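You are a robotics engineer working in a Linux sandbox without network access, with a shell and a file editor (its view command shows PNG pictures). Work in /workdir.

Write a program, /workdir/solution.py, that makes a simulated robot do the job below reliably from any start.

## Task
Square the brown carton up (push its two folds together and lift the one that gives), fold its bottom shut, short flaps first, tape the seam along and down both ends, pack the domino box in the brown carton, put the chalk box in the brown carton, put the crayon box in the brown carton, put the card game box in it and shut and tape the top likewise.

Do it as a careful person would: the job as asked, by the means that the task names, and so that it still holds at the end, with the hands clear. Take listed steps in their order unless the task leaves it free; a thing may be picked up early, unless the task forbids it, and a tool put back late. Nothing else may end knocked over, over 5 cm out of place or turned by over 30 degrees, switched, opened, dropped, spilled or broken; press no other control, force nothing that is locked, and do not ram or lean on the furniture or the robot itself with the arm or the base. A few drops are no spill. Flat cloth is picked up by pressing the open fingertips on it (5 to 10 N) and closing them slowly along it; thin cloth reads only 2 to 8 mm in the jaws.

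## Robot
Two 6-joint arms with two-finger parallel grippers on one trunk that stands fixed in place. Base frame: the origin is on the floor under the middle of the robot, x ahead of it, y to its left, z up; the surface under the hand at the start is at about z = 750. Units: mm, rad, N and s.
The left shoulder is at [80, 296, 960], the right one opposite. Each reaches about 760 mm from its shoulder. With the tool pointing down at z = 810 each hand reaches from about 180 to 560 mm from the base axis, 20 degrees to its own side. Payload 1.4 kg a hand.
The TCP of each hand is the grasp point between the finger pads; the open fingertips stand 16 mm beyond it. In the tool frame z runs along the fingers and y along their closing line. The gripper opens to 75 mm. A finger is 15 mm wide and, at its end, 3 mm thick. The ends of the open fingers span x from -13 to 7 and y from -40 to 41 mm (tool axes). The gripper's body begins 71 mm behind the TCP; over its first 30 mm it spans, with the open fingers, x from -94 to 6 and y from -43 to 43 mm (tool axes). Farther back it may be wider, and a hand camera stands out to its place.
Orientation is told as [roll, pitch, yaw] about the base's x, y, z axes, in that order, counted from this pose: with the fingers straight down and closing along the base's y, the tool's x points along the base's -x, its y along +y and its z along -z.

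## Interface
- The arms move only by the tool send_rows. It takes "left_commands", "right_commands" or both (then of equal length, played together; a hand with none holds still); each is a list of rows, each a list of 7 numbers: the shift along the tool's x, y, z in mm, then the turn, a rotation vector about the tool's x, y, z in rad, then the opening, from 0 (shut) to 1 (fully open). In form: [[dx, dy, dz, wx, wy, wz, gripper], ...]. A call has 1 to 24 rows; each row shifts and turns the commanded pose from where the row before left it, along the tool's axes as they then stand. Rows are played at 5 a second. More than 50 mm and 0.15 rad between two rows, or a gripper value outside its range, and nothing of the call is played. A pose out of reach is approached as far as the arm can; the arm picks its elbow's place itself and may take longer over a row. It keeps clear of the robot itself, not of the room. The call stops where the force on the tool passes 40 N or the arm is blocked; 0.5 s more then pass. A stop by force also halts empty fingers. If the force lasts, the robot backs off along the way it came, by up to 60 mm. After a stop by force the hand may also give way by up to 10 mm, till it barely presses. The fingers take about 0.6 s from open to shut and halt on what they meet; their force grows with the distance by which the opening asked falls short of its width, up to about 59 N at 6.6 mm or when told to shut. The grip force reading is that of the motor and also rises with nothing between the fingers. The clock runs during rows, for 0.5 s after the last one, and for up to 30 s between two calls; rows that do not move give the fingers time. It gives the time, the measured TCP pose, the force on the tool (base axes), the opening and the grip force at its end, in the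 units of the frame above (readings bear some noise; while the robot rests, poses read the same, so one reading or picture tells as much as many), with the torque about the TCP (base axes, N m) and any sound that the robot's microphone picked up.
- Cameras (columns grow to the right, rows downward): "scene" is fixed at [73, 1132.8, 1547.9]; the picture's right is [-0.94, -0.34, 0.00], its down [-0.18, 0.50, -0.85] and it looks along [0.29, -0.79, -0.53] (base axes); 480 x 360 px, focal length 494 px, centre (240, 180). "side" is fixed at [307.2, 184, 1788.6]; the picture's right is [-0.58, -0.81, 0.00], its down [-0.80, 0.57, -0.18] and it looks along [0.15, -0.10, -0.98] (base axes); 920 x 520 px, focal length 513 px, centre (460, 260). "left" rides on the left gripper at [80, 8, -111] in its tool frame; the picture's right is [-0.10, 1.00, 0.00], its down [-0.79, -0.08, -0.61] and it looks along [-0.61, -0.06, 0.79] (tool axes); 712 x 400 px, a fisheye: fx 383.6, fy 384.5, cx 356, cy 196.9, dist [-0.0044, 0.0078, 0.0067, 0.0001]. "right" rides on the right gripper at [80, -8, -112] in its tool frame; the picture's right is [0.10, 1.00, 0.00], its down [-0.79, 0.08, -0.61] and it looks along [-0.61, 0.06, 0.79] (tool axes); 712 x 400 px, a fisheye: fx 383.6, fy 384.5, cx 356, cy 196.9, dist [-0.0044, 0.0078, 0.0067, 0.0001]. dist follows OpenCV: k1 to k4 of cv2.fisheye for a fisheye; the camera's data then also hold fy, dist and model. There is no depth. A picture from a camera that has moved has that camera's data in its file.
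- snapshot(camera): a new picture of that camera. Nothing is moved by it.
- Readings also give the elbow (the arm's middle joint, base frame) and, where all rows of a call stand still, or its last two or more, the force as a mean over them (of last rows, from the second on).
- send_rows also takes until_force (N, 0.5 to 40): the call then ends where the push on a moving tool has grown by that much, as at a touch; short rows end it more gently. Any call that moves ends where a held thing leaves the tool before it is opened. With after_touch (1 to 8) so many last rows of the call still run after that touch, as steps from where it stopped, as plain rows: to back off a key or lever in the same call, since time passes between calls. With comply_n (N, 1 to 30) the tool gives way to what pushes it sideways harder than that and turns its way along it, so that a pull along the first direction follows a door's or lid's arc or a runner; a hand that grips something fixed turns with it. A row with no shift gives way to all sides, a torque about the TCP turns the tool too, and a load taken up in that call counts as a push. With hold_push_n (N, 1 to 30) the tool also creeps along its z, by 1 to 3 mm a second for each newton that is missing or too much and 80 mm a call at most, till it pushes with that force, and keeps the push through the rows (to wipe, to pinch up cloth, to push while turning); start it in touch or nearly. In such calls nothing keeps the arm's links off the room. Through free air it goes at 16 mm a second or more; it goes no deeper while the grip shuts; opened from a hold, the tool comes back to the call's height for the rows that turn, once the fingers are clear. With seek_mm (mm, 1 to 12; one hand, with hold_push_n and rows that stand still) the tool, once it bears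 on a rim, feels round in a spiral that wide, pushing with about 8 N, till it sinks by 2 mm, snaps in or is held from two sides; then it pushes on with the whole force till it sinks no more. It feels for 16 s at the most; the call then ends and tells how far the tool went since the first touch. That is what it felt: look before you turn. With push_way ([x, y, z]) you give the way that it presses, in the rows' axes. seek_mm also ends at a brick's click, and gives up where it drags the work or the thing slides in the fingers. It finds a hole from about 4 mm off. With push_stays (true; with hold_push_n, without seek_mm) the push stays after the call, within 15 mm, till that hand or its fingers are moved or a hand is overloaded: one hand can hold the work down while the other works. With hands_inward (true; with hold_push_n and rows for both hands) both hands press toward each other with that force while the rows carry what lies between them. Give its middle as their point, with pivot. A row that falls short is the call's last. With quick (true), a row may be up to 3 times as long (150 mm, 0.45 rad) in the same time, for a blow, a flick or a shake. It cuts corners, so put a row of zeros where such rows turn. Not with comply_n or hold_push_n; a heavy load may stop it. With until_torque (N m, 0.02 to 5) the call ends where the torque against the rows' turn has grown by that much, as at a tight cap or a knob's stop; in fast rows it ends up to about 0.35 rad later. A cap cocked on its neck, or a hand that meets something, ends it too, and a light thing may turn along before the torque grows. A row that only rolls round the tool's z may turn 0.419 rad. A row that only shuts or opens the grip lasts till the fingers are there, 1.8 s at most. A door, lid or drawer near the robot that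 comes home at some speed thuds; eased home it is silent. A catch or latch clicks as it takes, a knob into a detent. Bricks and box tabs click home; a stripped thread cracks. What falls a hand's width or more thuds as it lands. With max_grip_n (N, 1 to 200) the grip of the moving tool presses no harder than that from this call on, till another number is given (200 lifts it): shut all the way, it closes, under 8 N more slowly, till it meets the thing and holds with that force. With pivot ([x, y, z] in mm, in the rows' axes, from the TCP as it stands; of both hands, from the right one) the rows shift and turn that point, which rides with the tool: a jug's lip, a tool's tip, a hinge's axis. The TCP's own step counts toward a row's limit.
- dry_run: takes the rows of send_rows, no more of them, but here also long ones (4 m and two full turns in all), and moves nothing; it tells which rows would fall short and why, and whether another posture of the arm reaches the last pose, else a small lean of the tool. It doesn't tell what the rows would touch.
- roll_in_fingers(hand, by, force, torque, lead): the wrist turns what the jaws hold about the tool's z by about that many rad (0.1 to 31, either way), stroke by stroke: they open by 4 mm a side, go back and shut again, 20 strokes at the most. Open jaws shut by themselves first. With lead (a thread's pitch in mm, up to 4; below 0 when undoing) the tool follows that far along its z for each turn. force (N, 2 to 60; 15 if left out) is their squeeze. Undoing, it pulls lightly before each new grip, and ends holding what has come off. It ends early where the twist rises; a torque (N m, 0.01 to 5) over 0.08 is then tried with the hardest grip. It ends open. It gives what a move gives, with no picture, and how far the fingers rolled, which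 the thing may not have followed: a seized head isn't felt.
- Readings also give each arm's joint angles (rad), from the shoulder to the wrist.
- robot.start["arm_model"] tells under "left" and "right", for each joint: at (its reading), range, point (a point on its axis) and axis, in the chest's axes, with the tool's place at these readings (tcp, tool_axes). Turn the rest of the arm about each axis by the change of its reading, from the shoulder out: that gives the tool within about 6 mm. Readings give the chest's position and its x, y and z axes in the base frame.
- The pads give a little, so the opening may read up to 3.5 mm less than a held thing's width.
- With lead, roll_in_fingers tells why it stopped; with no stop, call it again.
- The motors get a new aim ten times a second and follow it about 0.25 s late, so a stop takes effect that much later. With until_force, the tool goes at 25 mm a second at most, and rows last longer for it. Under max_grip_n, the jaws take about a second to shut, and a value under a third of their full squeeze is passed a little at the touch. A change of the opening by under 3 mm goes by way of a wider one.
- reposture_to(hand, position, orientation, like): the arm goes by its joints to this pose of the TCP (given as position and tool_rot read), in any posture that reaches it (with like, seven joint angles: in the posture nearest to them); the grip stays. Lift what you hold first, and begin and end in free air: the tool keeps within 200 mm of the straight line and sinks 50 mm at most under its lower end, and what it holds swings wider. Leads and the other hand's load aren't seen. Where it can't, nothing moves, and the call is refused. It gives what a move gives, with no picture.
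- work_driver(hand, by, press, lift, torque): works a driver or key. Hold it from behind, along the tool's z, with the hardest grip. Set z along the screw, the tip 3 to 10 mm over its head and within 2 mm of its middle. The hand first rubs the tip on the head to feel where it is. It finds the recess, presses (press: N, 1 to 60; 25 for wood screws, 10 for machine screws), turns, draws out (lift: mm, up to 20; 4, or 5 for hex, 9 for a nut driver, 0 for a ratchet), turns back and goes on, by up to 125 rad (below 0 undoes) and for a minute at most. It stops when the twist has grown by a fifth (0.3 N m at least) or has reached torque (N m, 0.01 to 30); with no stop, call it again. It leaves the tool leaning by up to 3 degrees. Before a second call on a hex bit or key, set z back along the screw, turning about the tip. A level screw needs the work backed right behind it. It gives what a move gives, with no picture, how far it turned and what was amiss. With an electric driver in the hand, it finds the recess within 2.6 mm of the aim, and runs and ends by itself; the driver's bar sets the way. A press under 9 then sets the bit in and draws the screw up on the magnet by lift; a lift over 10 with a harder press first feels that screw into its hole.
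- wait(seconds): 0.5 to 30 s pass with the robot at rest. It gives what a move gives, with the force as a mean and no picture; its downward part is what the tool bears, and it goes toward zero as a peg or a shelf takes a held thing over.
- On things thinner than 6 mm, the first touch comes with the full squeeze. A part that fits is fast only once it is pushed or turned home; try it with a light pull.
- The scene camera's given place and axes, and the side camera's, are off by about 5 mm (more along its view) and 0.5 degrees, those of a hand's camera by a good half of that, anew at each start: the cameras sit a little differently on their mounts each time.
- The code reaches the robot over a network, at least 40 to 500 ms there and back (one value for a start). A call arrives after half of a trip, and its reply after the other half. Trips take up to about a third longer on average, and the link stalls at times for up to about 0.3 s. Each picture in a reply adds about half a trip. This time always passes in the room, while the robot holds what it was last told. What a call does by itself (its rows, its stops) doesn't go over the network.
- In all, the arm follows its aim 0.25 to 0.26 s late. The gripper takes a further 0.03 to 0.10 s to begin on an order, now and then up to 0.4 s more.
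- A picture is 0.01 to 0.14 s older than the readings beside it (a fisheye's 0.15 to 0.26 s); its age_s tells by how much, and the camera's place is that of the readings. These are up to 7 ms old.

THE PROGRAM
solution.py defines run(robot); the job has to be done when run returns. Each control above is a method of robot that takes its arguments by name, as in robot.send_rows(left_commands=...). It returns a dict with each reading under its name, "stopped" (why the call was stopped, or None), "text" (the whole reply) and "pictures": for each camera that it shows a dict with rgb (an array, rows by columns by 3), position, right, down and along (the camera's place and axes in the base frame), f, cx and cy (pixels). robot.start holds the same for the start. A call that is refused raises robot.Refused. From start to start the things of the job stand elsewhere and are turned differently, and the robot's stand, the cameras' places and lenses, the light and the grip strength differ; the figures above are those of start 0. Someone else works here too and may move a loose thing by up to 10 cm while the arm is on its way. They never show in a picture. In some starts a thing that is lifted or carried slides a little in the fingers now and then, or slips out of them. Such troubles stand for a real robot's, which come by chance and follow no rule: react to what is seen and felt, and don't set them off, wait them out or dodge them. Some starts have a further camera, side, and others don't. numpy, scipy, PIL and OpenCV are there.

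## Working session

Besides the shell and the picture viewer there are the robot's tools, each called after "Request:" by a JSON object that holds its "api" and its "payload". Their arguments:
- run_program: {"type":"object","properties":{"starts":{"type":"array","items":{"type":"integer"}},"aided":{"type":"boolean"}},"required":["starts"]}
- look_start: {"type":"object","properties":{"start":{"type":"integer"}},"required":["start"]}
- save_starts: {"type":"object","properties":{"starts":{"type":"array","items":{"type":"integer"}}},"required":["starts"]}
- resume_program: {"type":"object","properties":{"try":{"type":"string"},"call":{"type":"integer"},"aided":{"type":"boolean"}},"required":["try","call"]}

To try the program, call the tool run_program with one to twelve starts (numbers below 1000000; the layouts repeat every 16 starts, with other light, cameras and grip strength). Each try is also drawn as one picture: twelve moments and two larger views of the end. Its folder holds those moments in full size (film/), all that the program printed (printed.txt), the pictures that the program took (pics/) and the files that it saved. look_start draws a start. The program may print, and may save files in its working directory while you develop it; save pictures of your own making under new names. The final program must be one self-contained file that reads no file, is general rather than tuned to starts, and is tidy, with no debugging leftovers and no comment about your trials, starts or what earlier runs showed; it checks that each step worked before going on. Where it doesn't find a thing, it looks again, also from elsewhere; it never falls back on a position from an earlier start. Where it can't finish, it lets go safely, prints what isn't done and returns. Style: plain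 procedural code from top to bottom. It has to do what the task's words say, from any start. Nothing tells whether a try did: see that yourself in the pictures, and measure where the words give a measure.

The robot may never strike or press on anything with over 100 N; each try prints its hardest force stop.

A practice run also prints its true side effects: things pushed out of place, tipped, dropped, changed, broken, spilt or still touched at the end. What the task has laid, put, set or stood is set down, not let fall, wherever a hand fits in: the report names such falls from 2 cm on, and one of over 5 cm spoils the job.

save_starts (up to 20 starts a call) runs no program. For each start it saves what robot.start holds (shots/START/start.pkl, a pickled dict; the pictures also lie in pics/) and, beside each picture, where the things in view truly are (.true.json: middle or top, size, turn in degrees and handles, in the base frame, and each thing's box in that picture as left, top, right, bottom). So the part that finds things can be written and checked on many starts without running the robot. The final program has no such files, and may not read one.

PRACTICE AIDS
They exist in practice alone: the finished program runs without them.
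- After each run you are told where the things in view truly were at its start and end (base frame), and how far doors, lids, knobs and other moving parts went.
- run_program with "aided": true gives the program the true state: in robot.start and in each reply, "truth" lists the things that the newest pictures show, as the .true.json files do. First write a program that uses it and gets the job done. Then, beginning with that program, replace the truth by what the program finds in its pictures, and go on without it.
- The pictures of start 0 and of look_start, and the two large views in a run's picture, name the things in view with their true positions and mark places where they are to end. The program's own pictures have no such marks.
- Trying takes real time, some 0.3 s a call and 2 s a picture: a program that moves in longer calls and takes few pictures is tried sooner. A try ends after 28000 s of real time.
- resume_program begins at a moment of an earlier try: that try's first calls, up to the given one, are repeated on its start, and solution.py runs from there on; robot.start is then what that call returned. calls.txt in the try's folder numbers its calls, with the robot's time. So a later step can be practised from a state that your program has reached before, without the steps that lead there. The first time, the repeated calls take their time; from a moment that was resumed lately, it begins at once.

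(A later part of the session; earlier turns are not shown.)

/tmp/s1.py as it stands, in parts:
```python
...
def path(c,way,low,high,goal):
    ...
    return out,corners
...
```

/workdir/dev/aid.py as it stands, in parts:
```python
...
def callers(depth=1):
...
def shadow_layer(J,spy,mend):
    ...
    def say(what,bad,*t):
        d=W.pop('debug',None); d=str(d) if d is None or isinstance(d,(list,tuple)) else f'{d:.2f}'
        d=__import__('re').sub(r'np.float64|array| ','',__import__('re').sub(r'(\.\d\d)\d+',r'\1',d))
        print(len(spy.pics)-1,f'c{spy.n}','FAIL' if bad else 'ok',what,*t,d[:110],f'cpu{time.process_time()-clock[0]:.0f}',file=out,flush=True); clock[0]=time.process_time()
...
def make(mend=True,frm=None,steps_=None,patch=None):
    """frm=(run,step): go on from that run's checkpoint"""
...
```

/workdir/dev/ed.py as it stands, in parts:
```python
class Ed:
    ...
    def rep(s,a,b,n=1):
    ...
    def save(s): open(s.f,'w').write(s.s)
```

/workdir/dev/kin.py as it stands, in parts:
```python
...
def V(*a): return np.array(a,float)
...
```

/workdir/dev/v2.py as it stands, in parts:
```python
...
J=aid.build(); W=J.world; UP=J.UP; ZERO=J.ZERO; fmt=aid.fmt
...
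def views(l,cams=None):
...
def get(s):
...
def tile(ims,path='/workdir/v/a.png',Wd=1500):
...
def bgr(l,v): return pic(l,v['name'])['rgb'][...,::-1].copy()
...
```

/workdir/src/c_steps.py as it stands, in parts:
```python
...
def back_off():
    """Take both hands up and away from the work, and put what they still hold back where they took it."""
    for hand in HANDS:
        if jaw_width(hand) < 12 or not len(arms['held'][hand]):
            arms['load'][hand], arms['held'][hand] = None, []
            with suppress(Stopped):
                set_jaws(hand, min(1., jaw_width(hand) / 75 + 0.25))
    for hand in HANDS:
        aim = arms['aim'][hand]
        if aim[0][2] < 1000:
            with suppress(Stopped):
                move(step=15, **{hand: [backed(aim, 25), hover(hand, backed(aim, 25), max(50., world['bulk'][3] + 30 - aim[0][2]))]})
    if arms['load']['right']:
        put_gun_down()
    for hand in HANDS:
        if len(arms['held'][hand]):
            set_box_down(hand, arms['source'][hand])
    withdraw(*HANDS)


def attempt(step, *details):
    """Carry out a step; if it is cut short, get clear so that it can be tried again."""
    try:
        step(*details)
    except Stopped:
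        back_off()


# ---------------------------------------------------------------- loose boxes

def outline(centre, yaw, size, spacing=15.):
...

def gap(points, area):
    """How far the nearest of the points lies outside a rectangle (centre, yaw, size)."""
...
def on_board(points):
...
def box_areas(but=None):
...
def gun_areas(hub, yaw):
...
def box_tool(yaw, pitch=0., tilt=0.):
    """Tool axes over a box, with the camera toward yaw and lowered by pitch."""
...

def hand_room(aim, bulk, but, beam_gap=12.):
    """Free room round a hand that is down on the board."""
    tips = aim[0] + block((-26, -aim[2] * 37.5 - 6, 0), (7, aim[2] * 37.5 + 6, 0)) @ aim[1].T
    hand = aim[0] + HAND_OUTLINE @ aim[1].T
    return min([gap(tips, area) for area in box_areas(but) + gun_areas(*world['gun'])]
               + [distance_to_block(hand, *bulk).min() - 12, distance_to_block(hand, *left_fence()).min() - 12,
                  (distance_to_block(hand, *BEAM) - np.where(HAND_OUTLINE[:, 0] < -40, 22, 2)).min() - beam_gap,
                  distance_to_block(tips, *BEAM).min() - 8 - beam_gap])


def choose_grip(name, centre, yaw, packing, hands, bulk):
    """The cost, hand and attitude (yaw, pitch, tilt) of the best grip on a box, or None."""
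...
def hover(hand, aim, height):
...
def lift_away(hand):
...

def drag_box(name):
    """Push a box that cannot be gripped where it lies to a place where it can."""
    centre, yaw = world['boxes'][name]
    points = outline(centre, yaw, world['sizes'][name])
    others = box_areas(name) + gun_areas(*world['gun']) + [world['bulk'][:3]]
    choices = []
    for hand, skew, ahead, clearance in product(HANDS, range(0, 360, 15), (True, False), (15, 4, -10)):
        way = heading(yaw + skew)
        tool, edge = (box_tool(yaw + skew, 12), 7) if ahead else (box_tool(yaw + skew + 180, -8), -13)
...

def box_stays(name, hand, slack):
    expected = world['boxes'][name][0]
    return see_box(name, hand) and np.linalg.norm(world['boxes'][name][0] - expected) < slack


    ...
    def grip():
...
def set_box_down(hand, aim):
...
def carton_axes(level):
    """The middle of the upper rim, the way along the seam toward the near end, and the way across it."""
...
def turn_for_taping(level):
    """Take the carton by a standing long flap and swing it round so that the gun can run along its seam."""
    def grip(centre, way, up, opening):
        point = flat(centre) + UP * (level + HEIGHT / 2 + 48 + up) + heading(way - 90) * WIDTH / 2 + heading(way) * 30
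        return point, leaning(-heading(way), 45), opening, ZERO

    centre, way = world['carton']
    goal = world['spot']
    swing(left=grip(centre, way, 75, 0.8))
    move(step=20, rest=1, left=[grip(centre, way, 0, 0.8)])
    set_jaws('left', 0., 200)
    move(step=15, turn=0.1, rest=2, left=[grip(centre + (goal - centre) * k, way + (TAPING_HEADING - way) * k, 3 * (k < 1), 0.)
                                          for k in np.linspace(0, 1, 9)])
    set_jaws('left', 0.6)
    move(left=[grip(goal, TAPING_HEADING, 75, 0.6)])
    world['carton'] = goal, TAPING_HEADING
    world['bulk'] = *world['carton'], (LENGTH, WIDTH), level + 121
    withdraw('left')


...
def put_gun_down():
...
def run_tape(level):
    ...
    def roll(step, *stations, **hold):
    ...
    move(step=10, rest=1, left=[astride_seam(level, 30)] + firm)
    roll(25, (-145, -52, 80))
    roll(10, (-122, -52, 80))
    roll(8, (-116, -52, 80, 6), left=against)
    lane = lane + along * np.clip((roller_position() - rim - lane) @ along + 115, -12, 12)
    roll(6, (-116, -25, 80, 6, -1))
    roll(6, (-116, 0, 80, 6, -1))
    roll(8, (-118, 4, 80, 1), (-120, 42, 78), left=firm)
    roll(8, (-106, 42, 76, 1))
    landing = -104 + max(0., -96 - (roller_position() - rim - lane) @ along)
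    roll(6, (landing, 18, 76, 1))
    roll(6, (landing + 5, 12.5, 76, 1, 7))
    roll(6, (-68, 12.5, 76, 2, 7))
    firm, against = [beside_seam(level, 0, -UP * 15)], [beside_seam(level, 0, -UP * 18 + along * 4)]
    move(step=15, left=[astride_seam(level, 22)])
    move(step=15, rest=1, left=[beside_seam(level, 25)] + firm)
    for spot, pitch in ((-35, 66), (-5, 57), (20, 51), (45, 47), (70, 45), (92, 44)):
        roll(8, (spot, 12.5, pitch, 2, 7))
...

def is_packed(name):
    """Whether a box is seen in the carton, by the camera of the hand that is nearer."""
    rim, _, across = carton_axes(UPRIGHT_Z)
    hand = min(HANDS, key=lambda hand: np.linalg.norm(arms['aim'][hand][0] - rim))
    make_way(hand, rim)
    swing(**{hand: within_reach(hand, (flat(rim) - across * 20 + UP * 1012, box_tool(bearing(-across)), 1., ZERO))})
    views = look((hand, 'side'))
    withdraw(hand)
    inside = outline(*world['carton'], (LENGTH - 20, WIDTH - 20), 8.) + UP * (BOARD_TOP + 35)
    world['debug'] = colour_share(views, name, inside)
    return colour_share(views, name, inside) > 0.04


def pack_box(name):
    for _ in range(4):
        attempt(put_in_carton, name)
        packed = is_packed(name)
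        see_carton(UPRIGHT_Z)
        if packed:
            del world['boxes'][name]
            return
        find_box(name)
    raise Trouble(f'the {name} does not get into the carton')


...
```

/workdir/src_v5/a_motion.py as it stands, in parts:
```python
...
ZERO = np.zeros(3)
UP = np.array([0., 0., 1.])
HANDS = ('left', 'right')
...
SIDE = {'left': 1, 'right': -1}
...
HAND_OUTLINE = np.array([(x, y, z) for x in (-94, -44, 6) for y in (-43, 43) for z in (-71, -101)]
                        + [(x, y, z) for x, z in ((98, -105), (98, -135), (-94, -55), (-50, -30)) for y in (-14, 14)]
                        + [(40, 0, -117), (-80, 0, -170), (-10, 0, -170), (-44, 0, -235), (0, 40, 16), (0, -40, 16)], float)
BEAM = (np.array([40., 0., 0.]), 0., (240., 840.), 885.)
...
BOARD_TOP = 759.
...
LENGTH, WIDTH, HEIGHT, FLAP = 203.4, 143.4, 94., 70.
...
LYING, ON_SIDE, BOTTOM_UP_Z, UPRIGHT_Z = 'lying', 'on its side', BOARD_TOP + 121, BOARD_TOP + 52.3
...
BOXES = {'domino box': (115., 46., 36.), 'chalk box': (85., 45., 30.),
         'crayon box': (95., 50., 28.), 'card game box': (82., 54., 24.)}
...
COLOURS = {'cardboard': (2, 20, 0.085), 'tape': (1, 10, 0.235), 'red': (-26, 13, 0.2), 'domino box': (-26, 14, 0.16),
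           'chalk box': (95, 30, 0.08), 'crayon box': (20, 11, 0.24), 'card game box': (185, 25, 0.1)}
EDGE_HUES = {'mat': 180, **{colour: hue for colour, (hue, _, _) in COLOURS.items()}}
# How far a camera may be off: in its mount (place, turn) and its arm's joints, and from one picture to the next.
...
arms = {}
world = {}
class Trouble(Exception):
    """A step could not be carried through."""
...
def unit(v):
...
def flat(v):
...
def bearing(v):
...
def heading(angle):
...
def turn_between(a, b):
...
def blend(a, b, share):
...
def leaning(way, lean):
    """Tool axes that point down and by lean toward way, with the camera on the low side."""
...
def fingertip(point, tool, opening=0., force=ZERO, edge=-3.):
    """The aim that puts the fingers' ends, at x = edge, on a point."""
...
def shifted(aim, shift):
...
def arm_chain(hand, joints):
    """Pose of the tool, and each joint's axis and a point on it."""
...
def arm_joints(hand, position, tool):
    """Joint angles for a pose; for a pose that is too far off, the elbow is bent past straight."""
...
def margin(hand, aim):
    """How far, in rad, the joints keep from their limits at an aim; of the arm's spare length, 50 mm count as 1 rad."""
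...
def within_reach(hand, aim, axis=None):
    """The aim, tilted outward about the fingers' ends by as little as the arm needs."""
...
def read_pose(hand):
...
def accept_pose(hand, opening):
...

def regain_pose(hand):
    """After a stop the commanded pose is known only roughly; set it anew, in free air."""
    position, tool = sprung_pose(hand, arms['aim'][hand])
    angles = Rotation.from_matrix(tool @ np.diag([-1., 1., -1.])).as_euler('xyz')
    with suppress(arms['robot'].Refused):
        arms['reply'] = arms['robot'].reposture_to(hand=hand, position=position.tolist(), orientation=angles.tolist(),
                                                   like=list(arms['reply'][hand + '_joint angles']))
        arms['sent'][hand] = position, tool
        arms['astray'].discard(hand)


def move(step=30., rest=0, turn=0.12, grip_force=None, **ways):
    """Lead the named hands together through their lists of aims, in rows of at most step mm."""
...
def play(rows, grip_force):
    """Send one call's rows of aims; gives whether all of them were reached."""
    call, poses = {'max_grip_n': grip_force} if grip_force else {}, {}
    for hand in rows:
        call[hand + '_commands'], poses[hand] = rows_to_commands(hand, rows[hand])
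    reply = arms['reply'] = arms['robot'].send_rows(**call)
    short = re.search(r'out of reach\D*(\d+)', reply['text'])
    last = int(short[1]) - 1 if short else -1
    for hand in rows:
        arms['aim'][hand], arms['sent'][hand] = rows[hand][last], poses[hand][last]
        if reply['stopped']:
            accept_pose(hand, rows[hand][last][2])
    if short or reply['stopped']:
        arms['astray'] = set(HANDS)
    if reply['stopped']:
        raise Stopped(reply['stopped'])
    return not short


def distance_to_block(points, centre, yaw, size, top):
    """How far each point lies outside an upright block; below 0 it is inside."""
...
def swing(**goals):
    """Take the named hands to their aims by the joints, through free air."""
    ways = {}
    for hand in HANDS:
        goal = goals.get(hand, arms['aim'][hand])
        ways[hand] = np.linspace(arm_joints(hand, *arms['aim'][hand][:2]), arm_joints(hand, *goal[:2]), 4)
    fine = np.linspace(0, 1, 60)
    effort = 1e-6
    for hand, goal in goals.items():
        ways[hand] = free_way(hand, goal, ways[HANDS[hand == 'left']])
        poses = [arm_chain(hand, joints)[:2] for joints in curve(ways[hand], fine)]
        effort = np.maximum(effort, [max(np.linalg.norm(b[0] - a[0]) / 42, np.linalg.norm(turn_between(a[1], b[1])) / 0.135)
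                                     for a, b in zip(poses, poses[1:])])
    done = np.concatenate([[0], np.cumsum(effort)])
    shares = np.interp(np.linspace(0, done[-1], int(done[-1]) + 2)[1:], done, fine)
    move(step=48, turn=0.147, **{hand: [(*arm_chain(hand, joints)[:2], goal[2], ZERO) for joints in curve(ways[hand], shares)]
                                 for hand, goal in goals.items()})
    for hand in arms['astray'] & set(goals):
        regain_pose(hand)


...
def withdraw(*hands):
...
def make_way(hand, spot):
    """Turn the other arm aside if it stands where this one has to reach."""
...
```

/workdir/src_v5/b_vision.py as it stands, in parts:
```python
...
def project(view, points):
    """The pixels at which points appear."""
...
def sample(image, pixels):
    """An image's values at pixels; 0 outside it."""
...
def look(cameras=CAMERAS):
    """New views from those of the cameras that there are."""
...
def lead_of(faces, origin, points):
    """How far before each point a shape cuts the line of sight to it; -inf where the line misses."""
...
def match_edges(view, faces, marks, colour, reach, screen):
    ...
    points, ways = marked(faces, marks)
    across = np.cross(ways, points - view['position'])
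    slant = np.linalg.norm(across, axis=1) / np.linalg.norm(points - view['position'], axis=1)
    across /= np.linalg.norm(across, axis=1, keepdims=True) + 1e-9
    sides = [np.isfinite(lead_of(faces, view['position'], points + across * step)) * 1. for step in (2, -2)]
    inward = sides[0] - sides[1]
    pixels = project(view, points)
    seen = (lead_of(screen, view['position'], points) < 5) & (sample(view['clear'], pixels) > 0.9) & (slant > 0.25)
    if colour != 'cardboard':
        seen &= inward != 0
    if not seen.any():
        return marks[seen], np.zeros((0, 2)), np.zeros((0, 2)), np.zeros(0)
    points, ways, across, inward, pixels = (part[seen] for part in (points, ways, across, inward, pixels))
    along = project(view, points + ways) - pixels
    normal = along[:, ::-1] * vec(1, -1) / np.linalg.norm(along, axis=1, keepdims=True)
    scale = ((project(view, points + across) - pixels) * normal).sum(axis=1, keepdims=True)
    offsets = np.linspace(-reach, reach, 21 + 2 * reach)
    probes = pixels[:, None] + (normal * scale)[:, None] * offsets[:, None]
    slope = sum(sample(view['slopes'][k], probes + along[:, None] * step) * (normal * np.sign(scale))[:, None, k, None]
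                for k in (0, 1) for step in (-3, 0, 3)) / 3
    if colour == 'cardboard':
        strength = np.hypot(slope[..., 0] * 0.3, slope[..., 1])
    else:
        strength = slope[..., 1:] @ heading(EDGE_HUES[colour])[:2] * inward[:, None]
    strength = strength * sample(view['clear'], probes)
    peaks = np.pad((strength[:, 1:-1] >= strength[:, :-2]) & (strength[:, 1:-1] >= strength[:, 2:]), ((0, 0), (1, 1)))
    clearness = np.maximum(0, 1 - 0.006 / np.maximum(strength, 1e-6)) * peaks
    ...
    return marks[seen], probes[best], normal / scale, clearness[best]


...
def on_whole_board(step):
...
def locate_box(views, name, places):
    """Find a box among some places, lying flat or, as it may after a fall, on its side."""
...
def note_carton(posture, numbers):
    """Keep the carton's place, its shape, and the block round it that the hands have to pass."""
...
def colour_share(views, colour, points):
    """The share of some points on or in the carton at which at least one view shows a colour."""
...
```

```bash
cd /workdir; cat > /tmp/q.py <<'E'
import sys; sys.path.insert(0,'/workdir/dev')
from v2 import *
ims=[]
for s in ('054_41:36','054_41:40','054_41:44','054_41:48','054_42:35','054_42:39','054_42:43','054_42:47','054_43:33'):
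    l=get(s); vs=views(l); v=vs[0]; im=bgr(l,v)
    inside=J.outline(*W['carton'],(J.LENGTH-20,J.WIDTH-20),8.)+UP*(J.BOARD_TOP+35)
    vis=(J.lead_of(W['shape'],v['position'],inside)<3)
    for u in J.project(v,inside[vis]): cv2.circle(im,tuple(np.int32(u)),1,(255,0,255),-1)
    print(s,v['name'],vis.mean().round(2),[ (n[:4],fmt(l['alltruth'][n]['centre']),l['alltruth'][n]['yaw'],l['alltruth'][n]['tilt']) for n in J.BOXES if n not in W['boxes'] or n==next(iter(W['boxes']))][-1:],fmt([*W['carton'][0][:2],W['carton'][1]]))
    ims.append(im[:300,106:606])
tile(ims)
E
python3 /tmp/q.py
```

```text
054_41:36 left 0.71 [('domi', '403 77 784', 0.0, 0)] 401 16 88
054_41:40 right 0.65 [('chal', '379 -47 781', 173.0, 0)] 401 16 88
054_41:44 left 0.71 [('cray', '399 22 778', -179.0, 4)] 401 17 89
054_41:48 right 0.65 [('card', '387 16 804', -2.0, 4)] 400 16 88
054_42:35 left 0.65 [('domi', '409 74 784', -178.0, 0)] 408 13 88
054_42:39 right 0.71 [('chal', '386 -49 781', 172.0, 0)] 408 13 88
054_42:43 left 0.71 [('cray', '392 12 777', 178.0, 0)] 408 11 88
054_42:47 right 0.71 [('card', '393 11 803', -2.0, 0)] 409 11 88
054_43:33 left 0.65 [('chal', '380 -34 781', -6.0, 0)] 404 22 88
```

View /workdir/v/a.png

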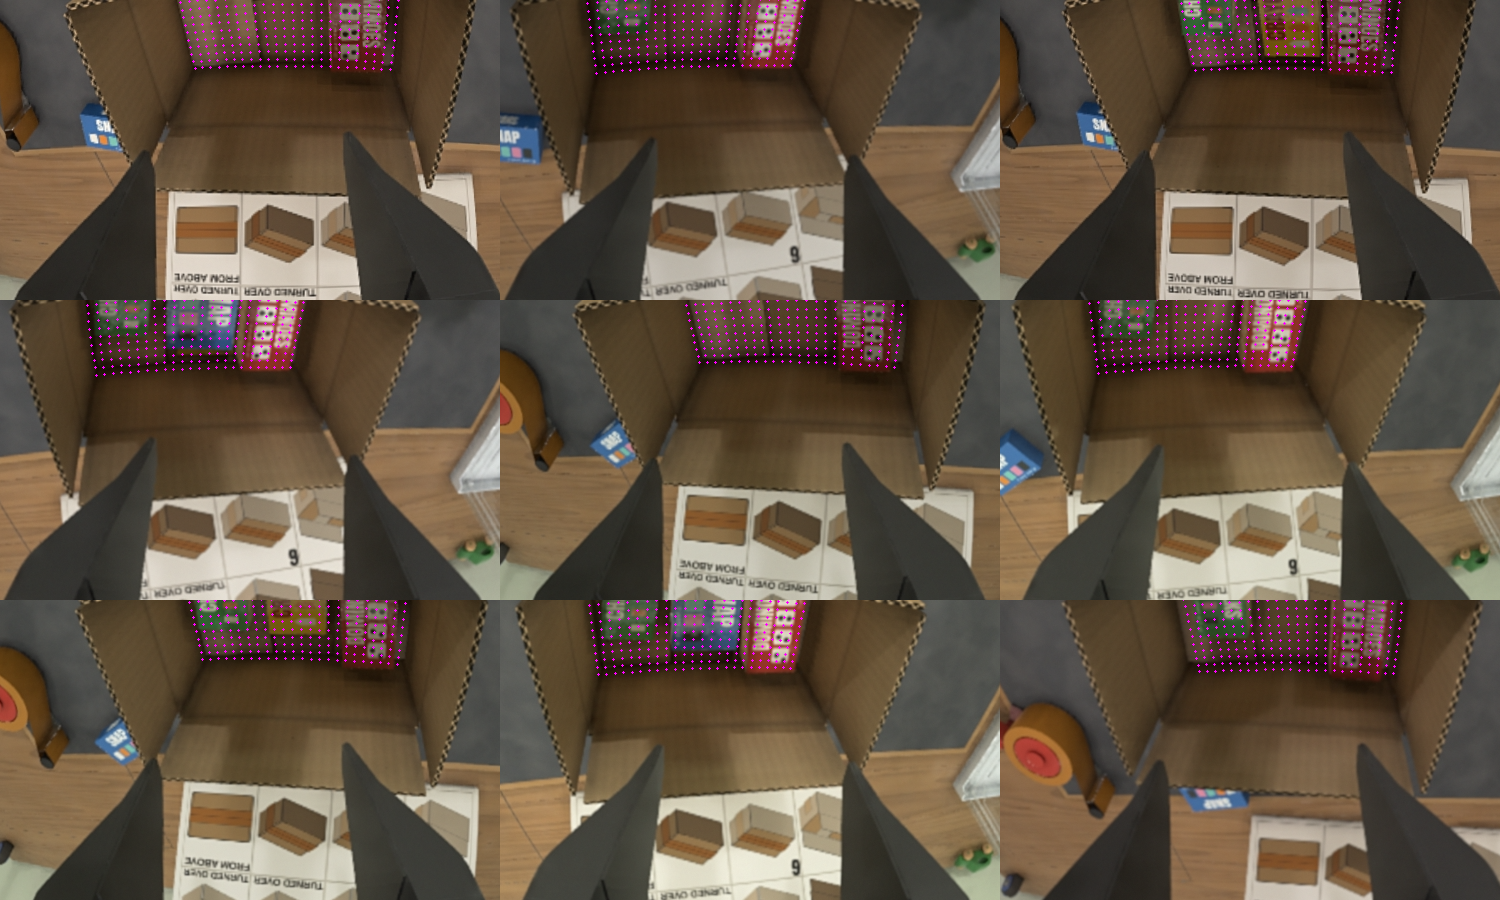

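```bash
cd /workdir; cat > /tmp/q.py <<'E'
import sys; sys.path.insert(0,'/workdir/dev')
from v2 import *
from scipy.spatial.transform import Rotation as Ro
l=get('054_41:36'); v0=views(l)[0]
def fakeview(hand,aim):
    s=J.SIDE[hand]; pos=aim[0]+aim[1]@V(80,8*s,-111); A=aim[1]@np.array([[-0.1*s,1,0],[-0.79,-0.08*s,-0.61],[-0.61,-0.06*s,0.79]]).T
    return {**v0,'position':pos,'axes':A}
out=[]
for cy in (15,-5):
  J.note_carton(J.UPRIGHT_Z,[405,cy,90,89,0,0,0,0])
  inside=J.outline(*W['carton'],(J.LENGTH-20,J.WIDTH-20),8.)+UP*(J.BOARD_TOP+35); rim=V(405,cy,0)
  for hand in J.HANDS:
    res=[]
    for yaw in (180,150,120,90,60,-150,-120,-90,-60):
      for pitch in (0,-15,-30):
        for back in (-60,-40,-20,0,20,40):
          for z in (975,1012):
            aim=J.within_reach(hand,(rim+J.heading(yaw)*back+UP*z,J.box_tool(yaw,pitch),1.,ZERO))
            if J.margin(hand,aim)<0.15: continue
            v=fakeview(hand,aim); vis=(J.lead_of(W['shape'],v['position'],inside)<3)*(J.sample(v0['clear'],J.project(v,inside))>0.5)
            res.append((round(vis.mean(),2),yaw,pitch,back,z,round(J.distance_to_block(aim[0]+J.HAND_OUTLINE@aim[1].T,*W['bulk']).min())))
    res.sort(reverse=True); print(cy,hand,res[:5],[r for r in res if r[1]==180][:3])
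E
python3 /tmp/q.py | sed 's/np.float64//g'
```

```text
15 left [((0.98), 60, -15, 20, 1012, 53), ((0.98), 60, -15, 20, 975, 20), ((0.98), -90, -30, -60, 1012, 65), ((0.97), 60, -15, 40, 975, 20), ((0.96), 60, -15, 40, 1012, 53)] [((0.88), 180, -30, 20, 1012, 48), ((0.84), 180, -30, 0, 975, 13), ((0.83), 180, -30, 20, 975, 13)]
15 right [((0.96), 150, -30, -20, 1012, 44), ((0.94), -60, -15, 40, 975, 18), ((0.94), -60, -15, 20, 1012, 51), ((0.94), -60, -15, 20, 975, 16), ((0.92), -60, -15, 0, 975, 16)] [((0.88), 180, -30, 20, 1012, 46), ((0.87), 180, -30, 20, 975, 11), ((0.81), 180, -30, 0, 975, 11)]
-5 left [((0.98), 60, -15, 20, 975, 18), ((0.97), 60, -15, 40, 1012, 53), ((0.96), 60, -15, 40, 975, 18), ((0.96), 60, -15, 20, 1012, 51), ((0.94), 60, -15, 0, 1012, 51)] [((0.88), 180, -30, 20, 1012, 47), ((0.85), 180, -30, 20, 975, 12), ((0.85), 180, -30, 0, 975, 12)]
-5 right [((0.95), 150, -30, -20, 1012, 44), ((0.95), -60, -15, 20, 975, 18), ((0.94), -60, -15, 40, 975, 18), ((0.94), -60, -15, 20, 1012, 51), ((0.93), -60, 0, 40, 975, 19)] [((0.87), 180, -30, 20, 975, 12), ((0.82), 180, -30, 20, 1012, 47), ((0.79), 180, -30, 0, 975, 11)]
```

```bash
cd /workdir; grep -nE "chal " runs/054_start47/trace.txt | sed -E 's/\| C.* t [-0-9?]+ [-0-9?]+ [-0-9?]+ [-0-9?]+//' | cut -c1-200; tail -12 runs/054_start47/trace.txt | sed -E 's/\| C.* t [-0-9?]+ [-0-9?]+ [-0-9?]+ [-0-9?]+//' | cut -c1-260; tail -5 runs/054_start47/vis.txt | cut -c1-200; cat runs/054_start47/printed.txt
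```

```text
2:1 t2 lookouts:105<survey:582 l[0 -1 1 F 1 -0 0 w75] r[0 -0 1 F -1 -1 -0 w75]  domi 478 226 777 y-77 t0 chal 213 -34 774 y-99 t0 cray 359 306 773 y55 t0 card 435 -275 771 y5 t0 red  398 -400 788 y0 t
362 t556 approach:119<drag_box:149 l[-0 -1 1 F -1 1 0 w26]  
363 t557 approach:120<drag_box:149 l[-1 -0 18 F -1 2 -1 w26]  left hand out of reach, approached as far as the arm can: row 1 (row 1: the arm would meet the robot's body; short by 15.0 mm and 0.0 rad)
364 t557 drag_box:150<pick_box:204 l[-1 0 88 F -0 0 -0 w26]  left hand out of reach, approached as far as the arm can: row 1 (row 1: the arm would meet the robot's body; short by 12.0 mm and 0.0 rad)
365 t559 back_off:9<pack_box:925 l[-1 -0 29 F 0 0 -0 w45]  
366 t560 back_off:9<pack_box:925 r[0 1 2 F -1 0 -1 w75]  
367 t562 back_off:14<pack_box:925 l[-1 0 25 F 1 -1 1 w45]  
368 t564 back_off:20<pack_box:925 l[-11 -57 1 F -0 -1 0 w75] r[11 -11 0 F -1 -1 0 w75]  left hand out of reach, approached as far as the arm can: row 6 (row 6: joint 4 at its end (1 is at the shoulder); short by 30.0 mm and 0.122 rad)
369 t565 back_off:9<run:972 l[-7 -29 13 F 0 -1 0 w75]  
370 t566 back_off:9<run:972 r[2 -1 0 F 0 0 0 w75]  
371 t567 back_off:20<run:972 l[-9 -46 3 F 0 1 -1 w75] r[3 -1 0 F 0 0 -2 w75]  left hand out of reach, approached as far as the arm can: row 1 (row 1: joint 4 at its end (1 is at the shoulder); short by 19.0 mm and 0.087 rad)
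372 t568 REPOSTURE back_off:20<run:972 l[-0 -1 0 F 0 -1 1 w75]  
373 t569 REPOSTURE back_off:20<run:972 r[1 0 1 F 0 0 -1 w75]  
32 c350 ok is_packed False 0.00 cpu1
33 c355 ok carton 811.3 e -1.6 1.0 -0.2 flaps 3 -1 -0 2 true 1 -0 1 -0 ((0.75),[(0.75),(0.74)]) cpu1
34 c360 ok chalk box find_box e -0.1 -0.2 0.6  ((1.25),[(0.74),(0.33)]) cpu1
34 c364 FAIL back_off Stopped('an arm fell short') drag_box:150<pick_box:204<put_in_carton:894<attempt:26 None cpu0
34 c368 FAIL back_off Stopped('an arm fell short') back_off:20<attempt:28<pack_box:925<run:969 None cpu0
Gave up (an arm fell short). Not done: pack the chalk box; pack the crayon box; pack the card game box; fold the top shut; tape the top; put the tape gun back; end
t 569.1 cpu 44 MB 301 C 405 17 812 top 0.00 0.00 1.00 az 89 th 88 b 90 90 ? ? t -0 -0 1 1
```

```bash
cd /workdir; cat dev/fake2.py; cat dev/fk.sh; cat dev/lay.py
```

```text
"""ideal robot with a coarse collision check: fake2.py START... | RUN STEP"""
import sys,pickle,runpy,os,traceback
sys.path.insert(0,'/workdir/dev')
from fake import *
import hand as Hd
class Fake2(Fake):
    fake=True
    def __init__(s,*a): super().__init__(*a); s.w={h:75. for h in BASE}; s.told=set(); s.rows=[]; s.calls=0
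    def rep(s):
        r=super().rep(); r.pop('truth',None)
        for h in BASE:
            if hasattr(s,'J') and s.aim(h)[3].any():
                p,R=s.bare(h); r[h+'_position']=list(p); r[h+'_tool_rot']=list(Rot.from_matrix(R@R0.T).as_euler('xyz'))
        for h in BASE: r[h+'_gripper_width']=s.w[h]
        return r
    def aim(s,h): return s.goal.get(h,s.J.arms['aim'][h])
    def bare(s,h):
        l=s.J.arms['load'][h]; s.J.arms['load'][h]=None; P=s.J.sprung_pose(h,(*s.aim(h)[:3],np.zeros(3))); s.J.arms['load'][h]=l; return P
    goal={}
    def wait(s,seconds): s.t+=seconds; return s.rep()
    def send_rows(s,left_commands=None,right_commands=None,**k):
        s.rows=[]; C={'left':left_commands,'right':right_commands}; s.calls+=1
        names=[];f=sys._getframe(1); loc={}
        while f:
            if f.f_code.co_filename in('c_steps.py','a_motion.py'): names.append(f'{f.f_code.co_name}:{f.f_lineno}'); loc={**f.f_locals,**loc}
            f=f.f_back
        s.names=names; s.goal={h:w[-1] for h,w in sys._getframe(2).f_locals['rows'].items()}
        for i in range(len(left_commands or right_commands)):
            for h in BASE:
                if C[h]:
                    w=C[h][i]; p,R=s.P[h]; s.P[h]=(p+R@w[:3],R@Rot.from_rotvec(w[3:6]).as_matrix()); assert np.linalg.norm(w[:3])<=50 and np.linalg.norm(w[3:6])<=0.15 and 0<=w[6]<=1,w
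                    m=ik(h,*s.P[h])[1]
                    if m<0: s.tell(f'reach {h}',round(m,2))
                    held=22 if any(n.startswith('grip_gun') for n in names) else {'d':46,'ch':45,'cr':50,'ca':54}[loc['name'][:1 if loc['name'][0]=='d' else 2]] if any(n.startswith('grip_box') for n in names) else 0
                    if w[6]>0: s.w[h]=w[6]*75
                    elif held or s.w[h] not in(22,46,45,50,54): s.w[h]=held
            s.rows.append(dict(s.P))
        s.t+=0.8+0.2*len(s.rows); return s.rep()
    def tell(s,what,val):
        key=(what,[n for n in s.names if not n.startswith(('play:','move:','swing:','move_both','roll:'))][:2]); k=str(key)
        if k not in s.told: s.told.add(k); print('   FAKE',*key,val)
    def check(s,J,k,kw):
        s.J=J
        if k!='send_rows': return
        free=any(n.startswith(('swing','lift_away','approach')) for n in s.names); worst={}
        soft=any(s.aim(h)[3].any() for h in BASE)
        for P in s.rows if not soft else [{h:s.bare(h) for h in BASE}]:
            d={'hand-hand':Hd.hh(P['left'],P['right'])-15}
            for h in BASE:
                Q=P[h][0]+np.vstack([Hd.HP,[(0,38,16),(0,-38,16)]])@P[h][1].T
                d['beam '+h]=Hd.dbox(Q,(-80,-420,820),(160,420,885))-15; d['table '+h]=Q[:-2,2].min()-772
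                d['bin '+h]=J.distance_to_block(Q,*J.left_fence()).min()-5
                if free and h+'_commands' in kw:
                    if len(J.arms['held'][h]): Q=np.vstack([Q,P[h][0]+J.arms['held'][h]@P[h][1].T])
                    d['carton '+h]=J.distance_to_block(Q,*J.world['bulk']).min()-20; d['low '+h]=Q[:,2].min()-805
            for h in BASE:
                Q=P[h][0]+Hd.HP@P[h][1].T
                if 'gun' in J.world and not any('box' in n or 'gun' in n for n in s.names):
                    for n,(c,y) in J.world['boxes'].items(): d[n+' '+h]=J.distance_to_block(np.vstack([Q,P[h][0]+P[h][1][:,2]*16]),c,y,J.BOXES[n],759+J.BOXES[n][2]).min()-8
                    for k_,a_ in enumerate(J.gun_areas(*J.world['gun'])):
                        if J.arms['load']['right'] is None: d[f'gun{k_} '+h]=J.distance_to_block(np.vstack([Q,P[h][0]+P[h][1][:,2]*16]),*a_,759+(54 if k_<2 else 42)).min()-8
            for n,v in d.items(): worst[n]=min(v,worst.get(n,0))
        for n,v in worst.items():
            if v<0: s.tell(n,round(v))
if __name__=='__main__':
    os.makedirs('/tmp/fk',exist_ok=True); os.chdir('/tmp/fk'); import aid
    if '_start' in sys.argv[1]:
        m=pickle.load(open(f'/workdir/runs/{sys.argv[1]}/marks.pkl','rb'))[int(sys.argv[2])]; r=Fake2(m['reply'],m['arms']['sent'])
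        (runpy.run_path('/workdir/solution.py')['run'] if os.environ.get('SOL') else aid.make(True,(sys.argv[1],int(sys.argv[2]))))(r); print('call',m['n'],'time',r.t)
    else:
      for a in sys.argv[1:]:
        os.environ['LAY']=a; r=Fake2(pickle.load(open(f'/workdir/shots/{a}/start.pkl','rb')))
        try: (runpy.run_path('/workdir/solution.py')['run'] if os.environ.get('SOL') else aid.make())(r)
        except Exception: print(''.join(traceback.format_exc().splitlines(True)[-9:]))
        print('== start',a,'time',round(r.t),'calls',r.calls)
#!/bin/bash
# all warnings once, with the starts where they occur
cd /workdir; for s in "$@"; do echo $s; done | xargs -P2 -I{} sh -c 'python dev/fake2.py {} > /tmp/fk_{}.txt 2>&1'
python - "$@" <<'P'
import sys,re,collections
W=collections.OrderedDict(); T=[]
for s in sys.argv[1:]:
    L=open(f'/tmp/fk_{s}.txt').read().split('\n')
    for l in L:
        m=re.match(r'\s+FAKE (.*) (\S+)$',l)
        if m: W.setdefault(m[1].replace("'",''),[]).append(f'{s}:{m[2]}')
        elif l.startswith('=='): T.append(s+':'+l.split()[4])
        elif l.startswith('#'): W.setdefault(l[:140],[]).append(f'{s}:0')
        elif 'Error' in l: W.setdefault(str([x.split('"')[-1].strip(', ') for x in L if x.startswith('  File')][-3:])+l[:100],[]).append(f'{s}:0')
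for k,v in W.items(): print(k,*(v if len(v)<5 else [f'{len(v)}x',min(v,key=lambda x:float(x.split(':')[1]))]))
print(*T)
P
from kin import *
import json,glob,pickle
def truth(s):
    T={}
    for f in glob.glob(f'/workdir/shots/{s}/pics/*.true.json'):
        for t in json.load(open(f))['things']: T[t['name']]=t
    return T
SZ={'domino box':(115,46,36),'chalk box':(85,45,30),'crayon box':(95,50,28),'card game box':(82,54,24)}
BOARD=[(480,96),(390,-90),(490,10),(440,10),(390,110),(390,10),(490,60),(390,-90),(390,10),(390,10),(440,10),(490,60),(390,-90),(390,-40),(390,-40),(390,-40)]
if __name__=='__main__':
  import cv2
  W=np.full((4*330,4*470,3),255,np.uint8)
  for s in range(16):
    T=truth(s); st=pickle.load(open(f'/workdir/shots/{s}/start.pkl','rb'))
    px=lambda p:(int(235+(s%4)*470-p[1]*.42),int(330*(s//4)+335-p[0]*.42))
    def rect(c,size,yaw,col):
        P=[px(V(*c[:2],0)+Rz(radians(yaw))@V(a*size[0]/2,b*size[1]/2,0)) for a,b in((1,1),(1,-1),(-1,-1),(-1,1))]
        cv2.polylines(W,[np.array(P)],True,col,2)
    B={'centre':BOARD[s],'yaw':-90}; rect(B['centre'],(880,400),B['yaw'],(0,0,0))
    t=T.get('brown carton inside',{'yaw':-90,'top':(BOARD[s][0]-45,BOARD[s][1]+70,0)}); Rc=Rz(radians(t['yaw']+90)); c=np.array(t['top'])+Rc@V(45,-70,0); rect(c,(241,340),t['yaw']+90,(30,100,160))
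    for n,col in zip(SZ,((0,0,255),(0,160,0),(0,200,230),(255,0,0))):
        if n in T: rect(T[n]['centre'],SZ[n],T[n]['yaw'],col)
    g=([v for k,v in T.items() if 'tape gun' in k]+[None])[0]
    if g: rect(g['centre'],(300,110),g['yaw'],(0,120,255))
    for h in BASE: cv2.circle(W,px(BASE[h]),4,(0,0,0),-1); cv2.ellipse(W,px(BASE[h]),(int(485*.42),)*2,0,180,360,(200,200,200))
    cv2.drawMarker(W,px((390,0)),(255,0,255))
    cv2.putText(W,f"{s} {'side' if 'side' in st['pictures'] else ''}",((s%4)*470+5,330*(s//4)+25),0,0.7,(0,0,0),2)
    print(s,'side' in st['pictures'],np.round(st['pictures']['scene']['position']),g and (g['name'],g['yaw'],np.round(np.array(g['centre'][:2])-BOARD[s])),[k for k in T if not k.startswith('brown') and k not in SZ and 'gun' not in k and 'board' not in k])
  cv2.imwrite('/workdir/v/a.png',W)
```

```bash
cd /workdir; cat dev/hand.py; cat > /tmp/q.py <<'E'
import sys; sys.path.insert(0,'/workdir/dev')
from v2 import *
l=get('054_47:34'); vs=views(l); J.locate_box(vs,'chalk box',J.on_whole_board(14)); print(W['boxes'],W['bulk'])
class X(Exception): pass
def approach(hand,aim,h):
    for z in (100,88,70,0):
        a=J.hover(hand,aim,z); q=J.arm_joints(hand,*a[:2]); H=J.arm_chain(hand,q)[2]
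        print(hand,z,a[0],a[1][:,2].round(2).tolist(),a[1][:,0].round(2).tolist(),q.round(2).tolist(),'beam',J.distance_to_block(a[0]+J.HAND_OUTLINE@a[1].T,*J.BEAM).min().round(),'fore',H[3][1],'wrist',H[4][1],'elbow',H[2][1],'cam',a[0]+a[1]@V(98,0,-120))
    raise X
J.approach=approach
try: J.drag_box('chalk box')
except X: pass
tile([bgr(l,v) for v in vs[2:]])
E
python3 /tmp/q.py; grep -h "robot's body" runs/0[45]*/trace.txt | sed -E 's/\| C.* t [-0-9?]+ [-0-9?]+ [-0-9?]+ [-0-9?]+//; s/out of reach, approached as far as the arm can//' | cut -c1-200 | head
```

```text
from lib import *
BOXES=[((-94,-43,-101),(6,43,-71)),((-78,-32,-240),(-14,32,-101)),((-18,-11,-135),(98,11,-105)),((-50,-14,-71),(7,14,-30)),((-94,-20,-71),(7,20,-55))]
def pts():
    P=[]
    for lo,hi in BOXES:
        g=[np.linspace(a,b,max(2,int((b-a)/22)+1)) for a,b in zip(lo,hi)]
        P+=[(x,y,z) for x in g[0] for y in g[1] for z in g[2]]
    return np.array(P)
HP=pts()
def dbox(Q,lo,hi):
    d=np.maximum(np.array(lo)-Q,Q-np.array(hi)); return (np.linalg.norm(np.maximum(d,0),axis=1)+np.minimum(d.max(1),0)).min()
def hh(a,b):
    Q=(a[0]+HP@a[1].T-b[0])@b[1]; return min(dbox(Q,*B) for B in BOXES)
def poke(tipp,d,lean,roll):
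    R=frame(d*sin(radians(lean))-UP*cos(radians(lean)),x=-d-UP*0.5*(lean>5))@Rz(radians(roll)); return tip(R,tipp),R
{'chalk box': (array([212.9, -34.2,   0. ]), np.float64(81.5992412009474)), 'crayon box': (array([358.1, 306.6,   0. ]), np.float64(55.489400425370235)), 'card game box': (array([ 528.3, -254.3,    0. ]), np.float64(60.157914593318424))} (array([403.2,  17.6,   0. ]), np.float64(88.62959893713801), array([209.9, 144. ]), np.float64(933.2999934561816))
left 100 [179.8 -38.  886.7] [-0.14, -0.02, -0.99] [-0.98, -0.11, 0.14] [-1.06, 0.48, 1.63, 1.08, 0.13, -1.17] beam 13.0 fore [ 248.   -33.9 1119.1] wrist [ 246.   -30.3 1045.2] elbow [ 129.8  176.  1194. ] cam [ 100.   -47.2 1019.1]
left 88 [179.8 -38.  874.7] [-0.14, -0.02, -0.99] [-0.98, -0.11, 0.14] [-1.06, 0.5, 1.66, 1.04, 0.13, -1.17] beam 13.0 fore [ 248.   -33.9 1107.1] wrist [ 246.   -30.3 1033.2] elbow [ 131.5  173.1 1192.2] cam [ 100.   -47.2 1007.1]
left 70 [179.8 -38.  856.7] [-0.14, -0.02, -0.99] [-0.98, -0.11, 0.14] [-1.06, 0.52, 1.7, 0.98, 0.13, -1.17] beam 13.0 fore [ 248.   -33.9 1089.1] wrist [ 246.   -30.3 1015.2] elbow [ 134.3  168.  1188.9] cam [100.  -47.2 989.1]
left 0 [179.8 -38.  786.7] [-0.14, -0.02, -0.99] [-0.98, -0.11, 0.14] [-1.06, 0.65, 1.8, 0.75, 0.13, -1.17] beam 13.0 fore [ 248.   -33.9 1019.1] wrist [246.  -30.3 945.2] elbow [ 148.6  142.6 1169.5] cam [100.  -47.2 919.1]
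29 t37 pick_box:135<move_box_clear:185 r[-0 -0 33 F 1 2 0 w71]  right hand : row 1 (row 1: the arm would meet the robot's body; short by 5.0 mm and 0.0 rad)
176 t341 roll:724<run_tape:746 r[15 -4 29 F 0 -0 -4 w22]  roller 127 5 10 right hand : row 10 (row 10: the arm would meet the robot's body; short by 4.0 mm and 0.0 rad)
238 t434 pick_box:135<pack_box:786 r[3 -3 30 F -0 0 -0 w71]  right hand : row 1 (row 1: the arm would meet the robot's body; short by 3.0 mm and 0.0 rad)
339 t533 drag_box:150<pick_box:204 l[3 4 70 F -1 0 1 w26]  left hand : row 1 (row 1: the arm would meet the robot's body; short by 12.0 mm and 0.0 rad)
363 t557 approach:120<drag_box:149 l[-1 -0 18 F -1 2 -1 w26]  left hand : row 1 (row 1: the arm would meet the robot's body; short by 15.0 mm and 0.0 rad)
364 t557 drag_box:150<pick_box:204 l[-1 0 88 F -0 0 -0 w26]  left hand : row 1 (row 1: the arm would meet the robot's body; short by 12.0 mm and 0.0 rad)
```

View /workdir/v/a.png

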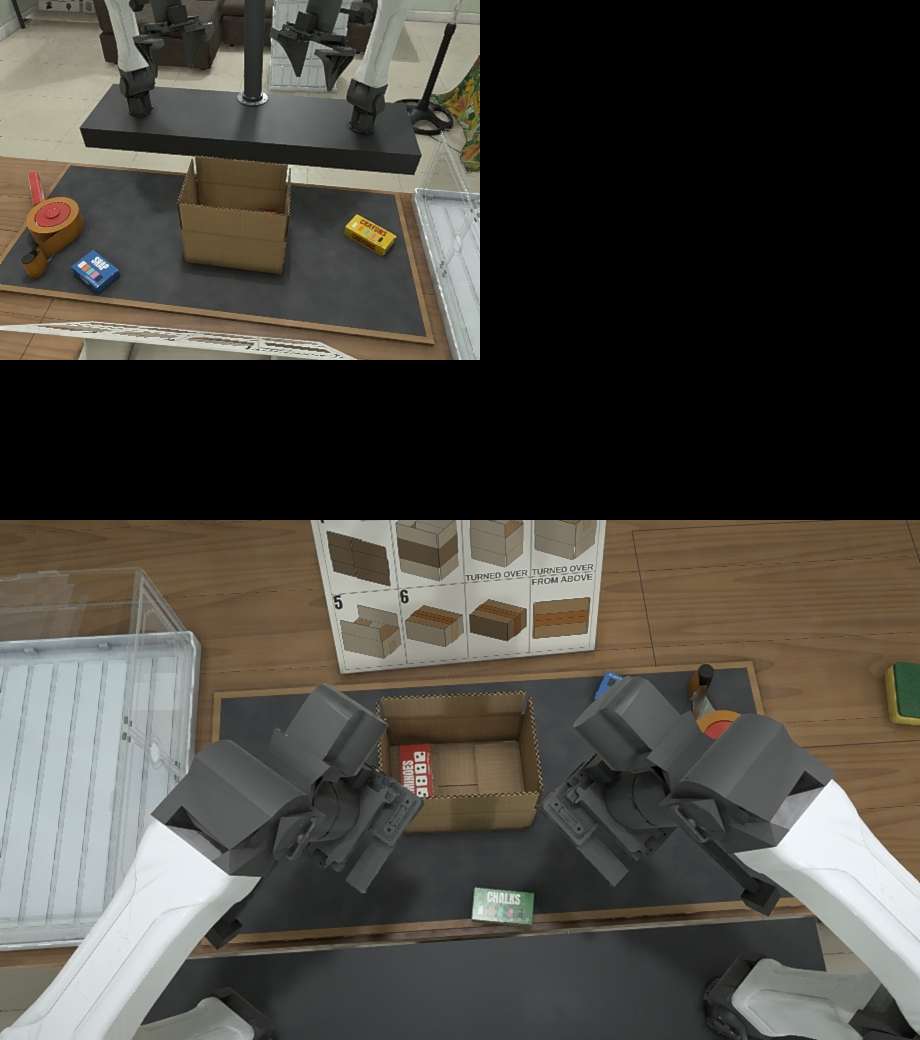

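```bash
cd /workdir; cp -r src src_v6; python3 - <<'E'
import sys; sys.path.insert(0,'dev')
from ed import Ed
e=Ed('src/c_steps.py')
s=open('src/c_steps.py').read()
a=s.index('def drag_box(name):'); b=s.index('def box_stays(')
e.rep(s[a:b],'''def on_box_top(name, shift):
    """A hand, and its aims from and to, that can draw a box by a shift; or None."""
    spot = world['boxes'][name][0] + unit(shift) * 12 + UP * (BOARD_TOP + world['sizes'][name][2])
    choices = []
    for hand, facing in product(HANDS, range(0, 360, 15)):
        aims = [within_reach(hand, fingertip(point, box_tool(facing), 0.2)) for point in (spot, spot + shift)]
        ease = min(min(60 * margin(hand, aim) - 6, hand_room(aim, world['bulk'], name), 15) for aim in aims)
        if ease > 0 and aims[0][1][2, 2] < -0.6:
            choices.append((ease - 20 * aims[0][1][2, 2], facing, hand, *aims))
    return max(choices)[2:] if choices else None


def drag_box(name):
    """Press on a box that cannot be gripped where it lies, and draw it to a place where it can."""
    centre, yaw = world['boxes'][name]
    points = outline(centre, yaw, world['sizes'][name])
    others = box_areas(name) + gun_areas(*world['gun']) + [world['bulk'][:3]]
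    shifts = []
    for way, travel in product(range(0, 360, 15), (30, 45, 60, 80, 110, 150)):
        shift = heading(way) * travel
        room = min([gap(points + shift * share, area) for area in others for share in (0.5, 1)] + [on_board(points + shift) + 10])
        if room > 0:
            shifts.append((travel - 5 * min(room, 15), way, shift))
    for _, _, shift in sorted(shifts):
        plan = all(choose_grip(name, centre + shift * share, yaw, True, HANDS, world['bulk']) for share in (0.8, 1)) and on_box_top(name, shift)
        if plan:
            hand, start, end = plan
            approach(hand, start, 50)
            move(step=12, **{hand: [shifted(start, UP * 14)]})
            move(step=4, rest=1, **{hand: [(*start[:3], -UP * 9)]})
            move(step=8, rest=2, **{hand: [(*end[:3], unit(shift) * 5 - UP * 9)]})
            move(step=12, **{hand: [shifted(end, UP * 14)]})
            world['boxes'][name] = centre + shift, yaw
            lift_away(hand)
            withdraw(hand)
            return
    raise Trouble(f'the {name} is out of reach')


''')
e.rep("def hand_room(aim, bulk, but, beam_gap=12.):","def hand_room(aim, bulk, but):")
e.rep("""(distance_to_block(hand, *BEAM) - np.where(HAND_OUTLINE[:, 0] < -40, 22, 2)).min() - beam_gap,
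                  distance_to_block(tips, *BEAM).min() - 8 - beam_gap])""","""(distance_to_block(hand, *BEAM) - np.where(HAND_OUTLINE[:, 0] < -40, 34, 14)).min(),
                  distance_to_block(tips, *BEAM).min() - 22])""")
e.rep("        return point, leaning(-heading(way), 45), opening, ZERO","        return within_reach('left', (point, leaning(-heading(way), 45), opening, ZERO), -heading(way))")
e.rep("swing(left=grip(centre, way, 75, 0.8))","swing(left=grip(centre, way, 65, 0.8))")
e.rep("""    roll(8, (-106, 42, 76, 1))
""","""    lane = lane - across * 3.5
    roll(8, (-106, 42, 76, 1))
""")
s=open('src/c_steps.py').read()
a=s.index('def is_packed(name):'); b=s.index('def pack_box(')
e.rep(s[a:b],'''def is_packed(name):
    """Whether a box is seen in the carton by the nearer hand's camera, from one side or else from another."""
    rim, _, across = carton_axes(UPRIGHT_Z)
    hand = min(HANDS, key=lambda hand: np.linalg.norm(arms['aim'][hand][0] - rim))
    inside = outline(*world['carton'], (LENGTH - 20, WIDTH - 20), 8.) + UP * (BOARD_TOP + 35)
    make_way(hand, rim)
    for facing, pitch in ((bearing(-across), -30), (60 * SIDE[hand], -15)):
        swing(**{hand: within_reach(hand, (flat(rim) + heading(facing) * 20 + UP * 1012, box_tool(facing, pitch), 1., ZERO))})
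        share = colour_share(look((hand, 'side')), name, inside)
        if share > 0.025:
            break
    withdraw(hand)
    world['debug'] = share
    return share > 0.025


''')
e.rep("""    if arms['load']['right']:
        put_gun_down()
    for hand in HANDS:
        if len(arms['held'][hand]):
            set_box_down(hand, arms['source'][hand])
    withdraw(*HANDS)
""","""        regain_pose(hand)
    if arms['load']['right']:
        put_gun_down()
    for hand in HANDS:
        if len(arms['held'][hand]):
            set_box_down(hand, arms['source'][hand])
    withdraw(*HANDS)
""")
e.rep("""    except Stopped:
        back_off()
""","""    except Stopped:
        try:
            back_off()
        except Stopped:
            back_off()
""")
e.save()
e=Ed('src/a_motion.py')
e.rep('''    """After a stop the commanded pose is known only roughly; set it anew, in free air."""
''','''    """After a stop the commanded pose is known only roughly; set it anew, in free air."""
    if hand not in arms['astray']:
        return
''')
e.rep("""    for hand in arms['astray'] & set(goals):
""","""    for hand in goals:
""")
e.rep("""            accept_pose(hand, rows[hand][last][2])
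    if short""","""            accept_pose(hand, rows[hand][last][2])
        for distance, angle in re.findall(hand + r' hand out of reach.*?short by ([\\d.]+) mm and ([\\d.]+)', reply['text']):
            (sent, sent_tool), (reached, tool) = arms['sent'][hand], read_pose(hand)
            arms['sent'][hand] = (sent + (reached - sent) * min(1., float(distance) / (np.linalg.norm(reached - sent) + 1e-6)),
                                  blend(sent_tool, tool, min(1., float(angle) / (np.linalg.norm(turn_between(sent_tool, tool)) + 1e-6))))
    if short""")
e.save()
e=Ed('src/b_vision.py')
e.rep("    if colour != 'cardboard':\n        seen &= inward != 0","    if colour in EDGE_HUES:\n        seen &= inward != 0")
e.rep("""    if colour == 'cardboard':
        strength = np.hypot(slope[..., 0] * 0.3, slope[..., 1])
    else:
        strength = slope[..., 1:] @ heading(EDGE_HUES[colour])[:2] * inward[:, None]
""","""    if colour in EDGE_HUES:
        strength = slope[..., 1:] @ heading(EDGE_HUES[colour])[:2] * inward[:, None]
    else:
        strength = np.hypot(slope[..., 0] * 0.3, slope[..., 1])
""")
e.save()
e=Ed('src/a_motion.py')
e.rep("EDGE_HUES = {'mat': 180, **{colour: hue for colour, (hue, _, _) in COLOURS.items()}}","# Things whose outline is found by their hue; of the others, edges of any kind are taken.\nEDGE_HUES = {'mat': 180, **{colour: COLOURS[colour][0] for colour in ('red', *BOXES)}}")
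e.save()
E
cat > /tmp/sol_t.py <<'E'
import sys; sys.path.insert(0,'/workdir/dev')
import aid
def patch(J,spy):
    d=J.drag_box
    def drag(n): a=J.world['boxes'][n][0]; d(n); print('# drag',n,a[:2].round(),(J.world['boxes'][n][0]-a)[:2].round(),aid.callers()[-3:-1])
    J.drag_box=drag
run=aid.make(patch=patch)
E
cp /tmp/sol_t.py solution.py; SOL=1 dev/fk.sh 0 1 2 3 4 5 6 7 8 9 10 11 12 13 14 15 2>&1 | cut -c1-170
```

```text
carton left [set_creases:424, attempt:27] 16x 0:-3
hand-hand [fold_short_flaps:594, attempt:27] 16x 0:-15
hand-hand [fold_long_flaps:632, attempt:27] 16x 0:-2
domino box left [open_tube:380, attempt:27] 1:-3 6:-2
beam right [set_box_down:229, move_box_clear:265] 5:0 8:0 13:0 14:0
beam right [set_jaws:442, set_box_down:231] 5:0 8:0 13:0 14:0
# drag crayon box [234. 249.] [30.  0.] ['put_in_carton:906', 'pack_box:940'] 9:0
# drag card game box [652. -99.] [-58.  16.] ['put_in_carton:906', 'pack_box:940'] 11:0
carton right [lift_away:128, drag_box:164] 15:-7
# drag chalk box [213. -34.] [30.  0.] ['put_in_carton:906', 'pack_box:940'] 15:0
0:813 1:726 2:784 3:786 4:769 5:766 6:807 7:745 8:741 9:767 10:787 11:763 12:760 13:765 14:765 15:761
```

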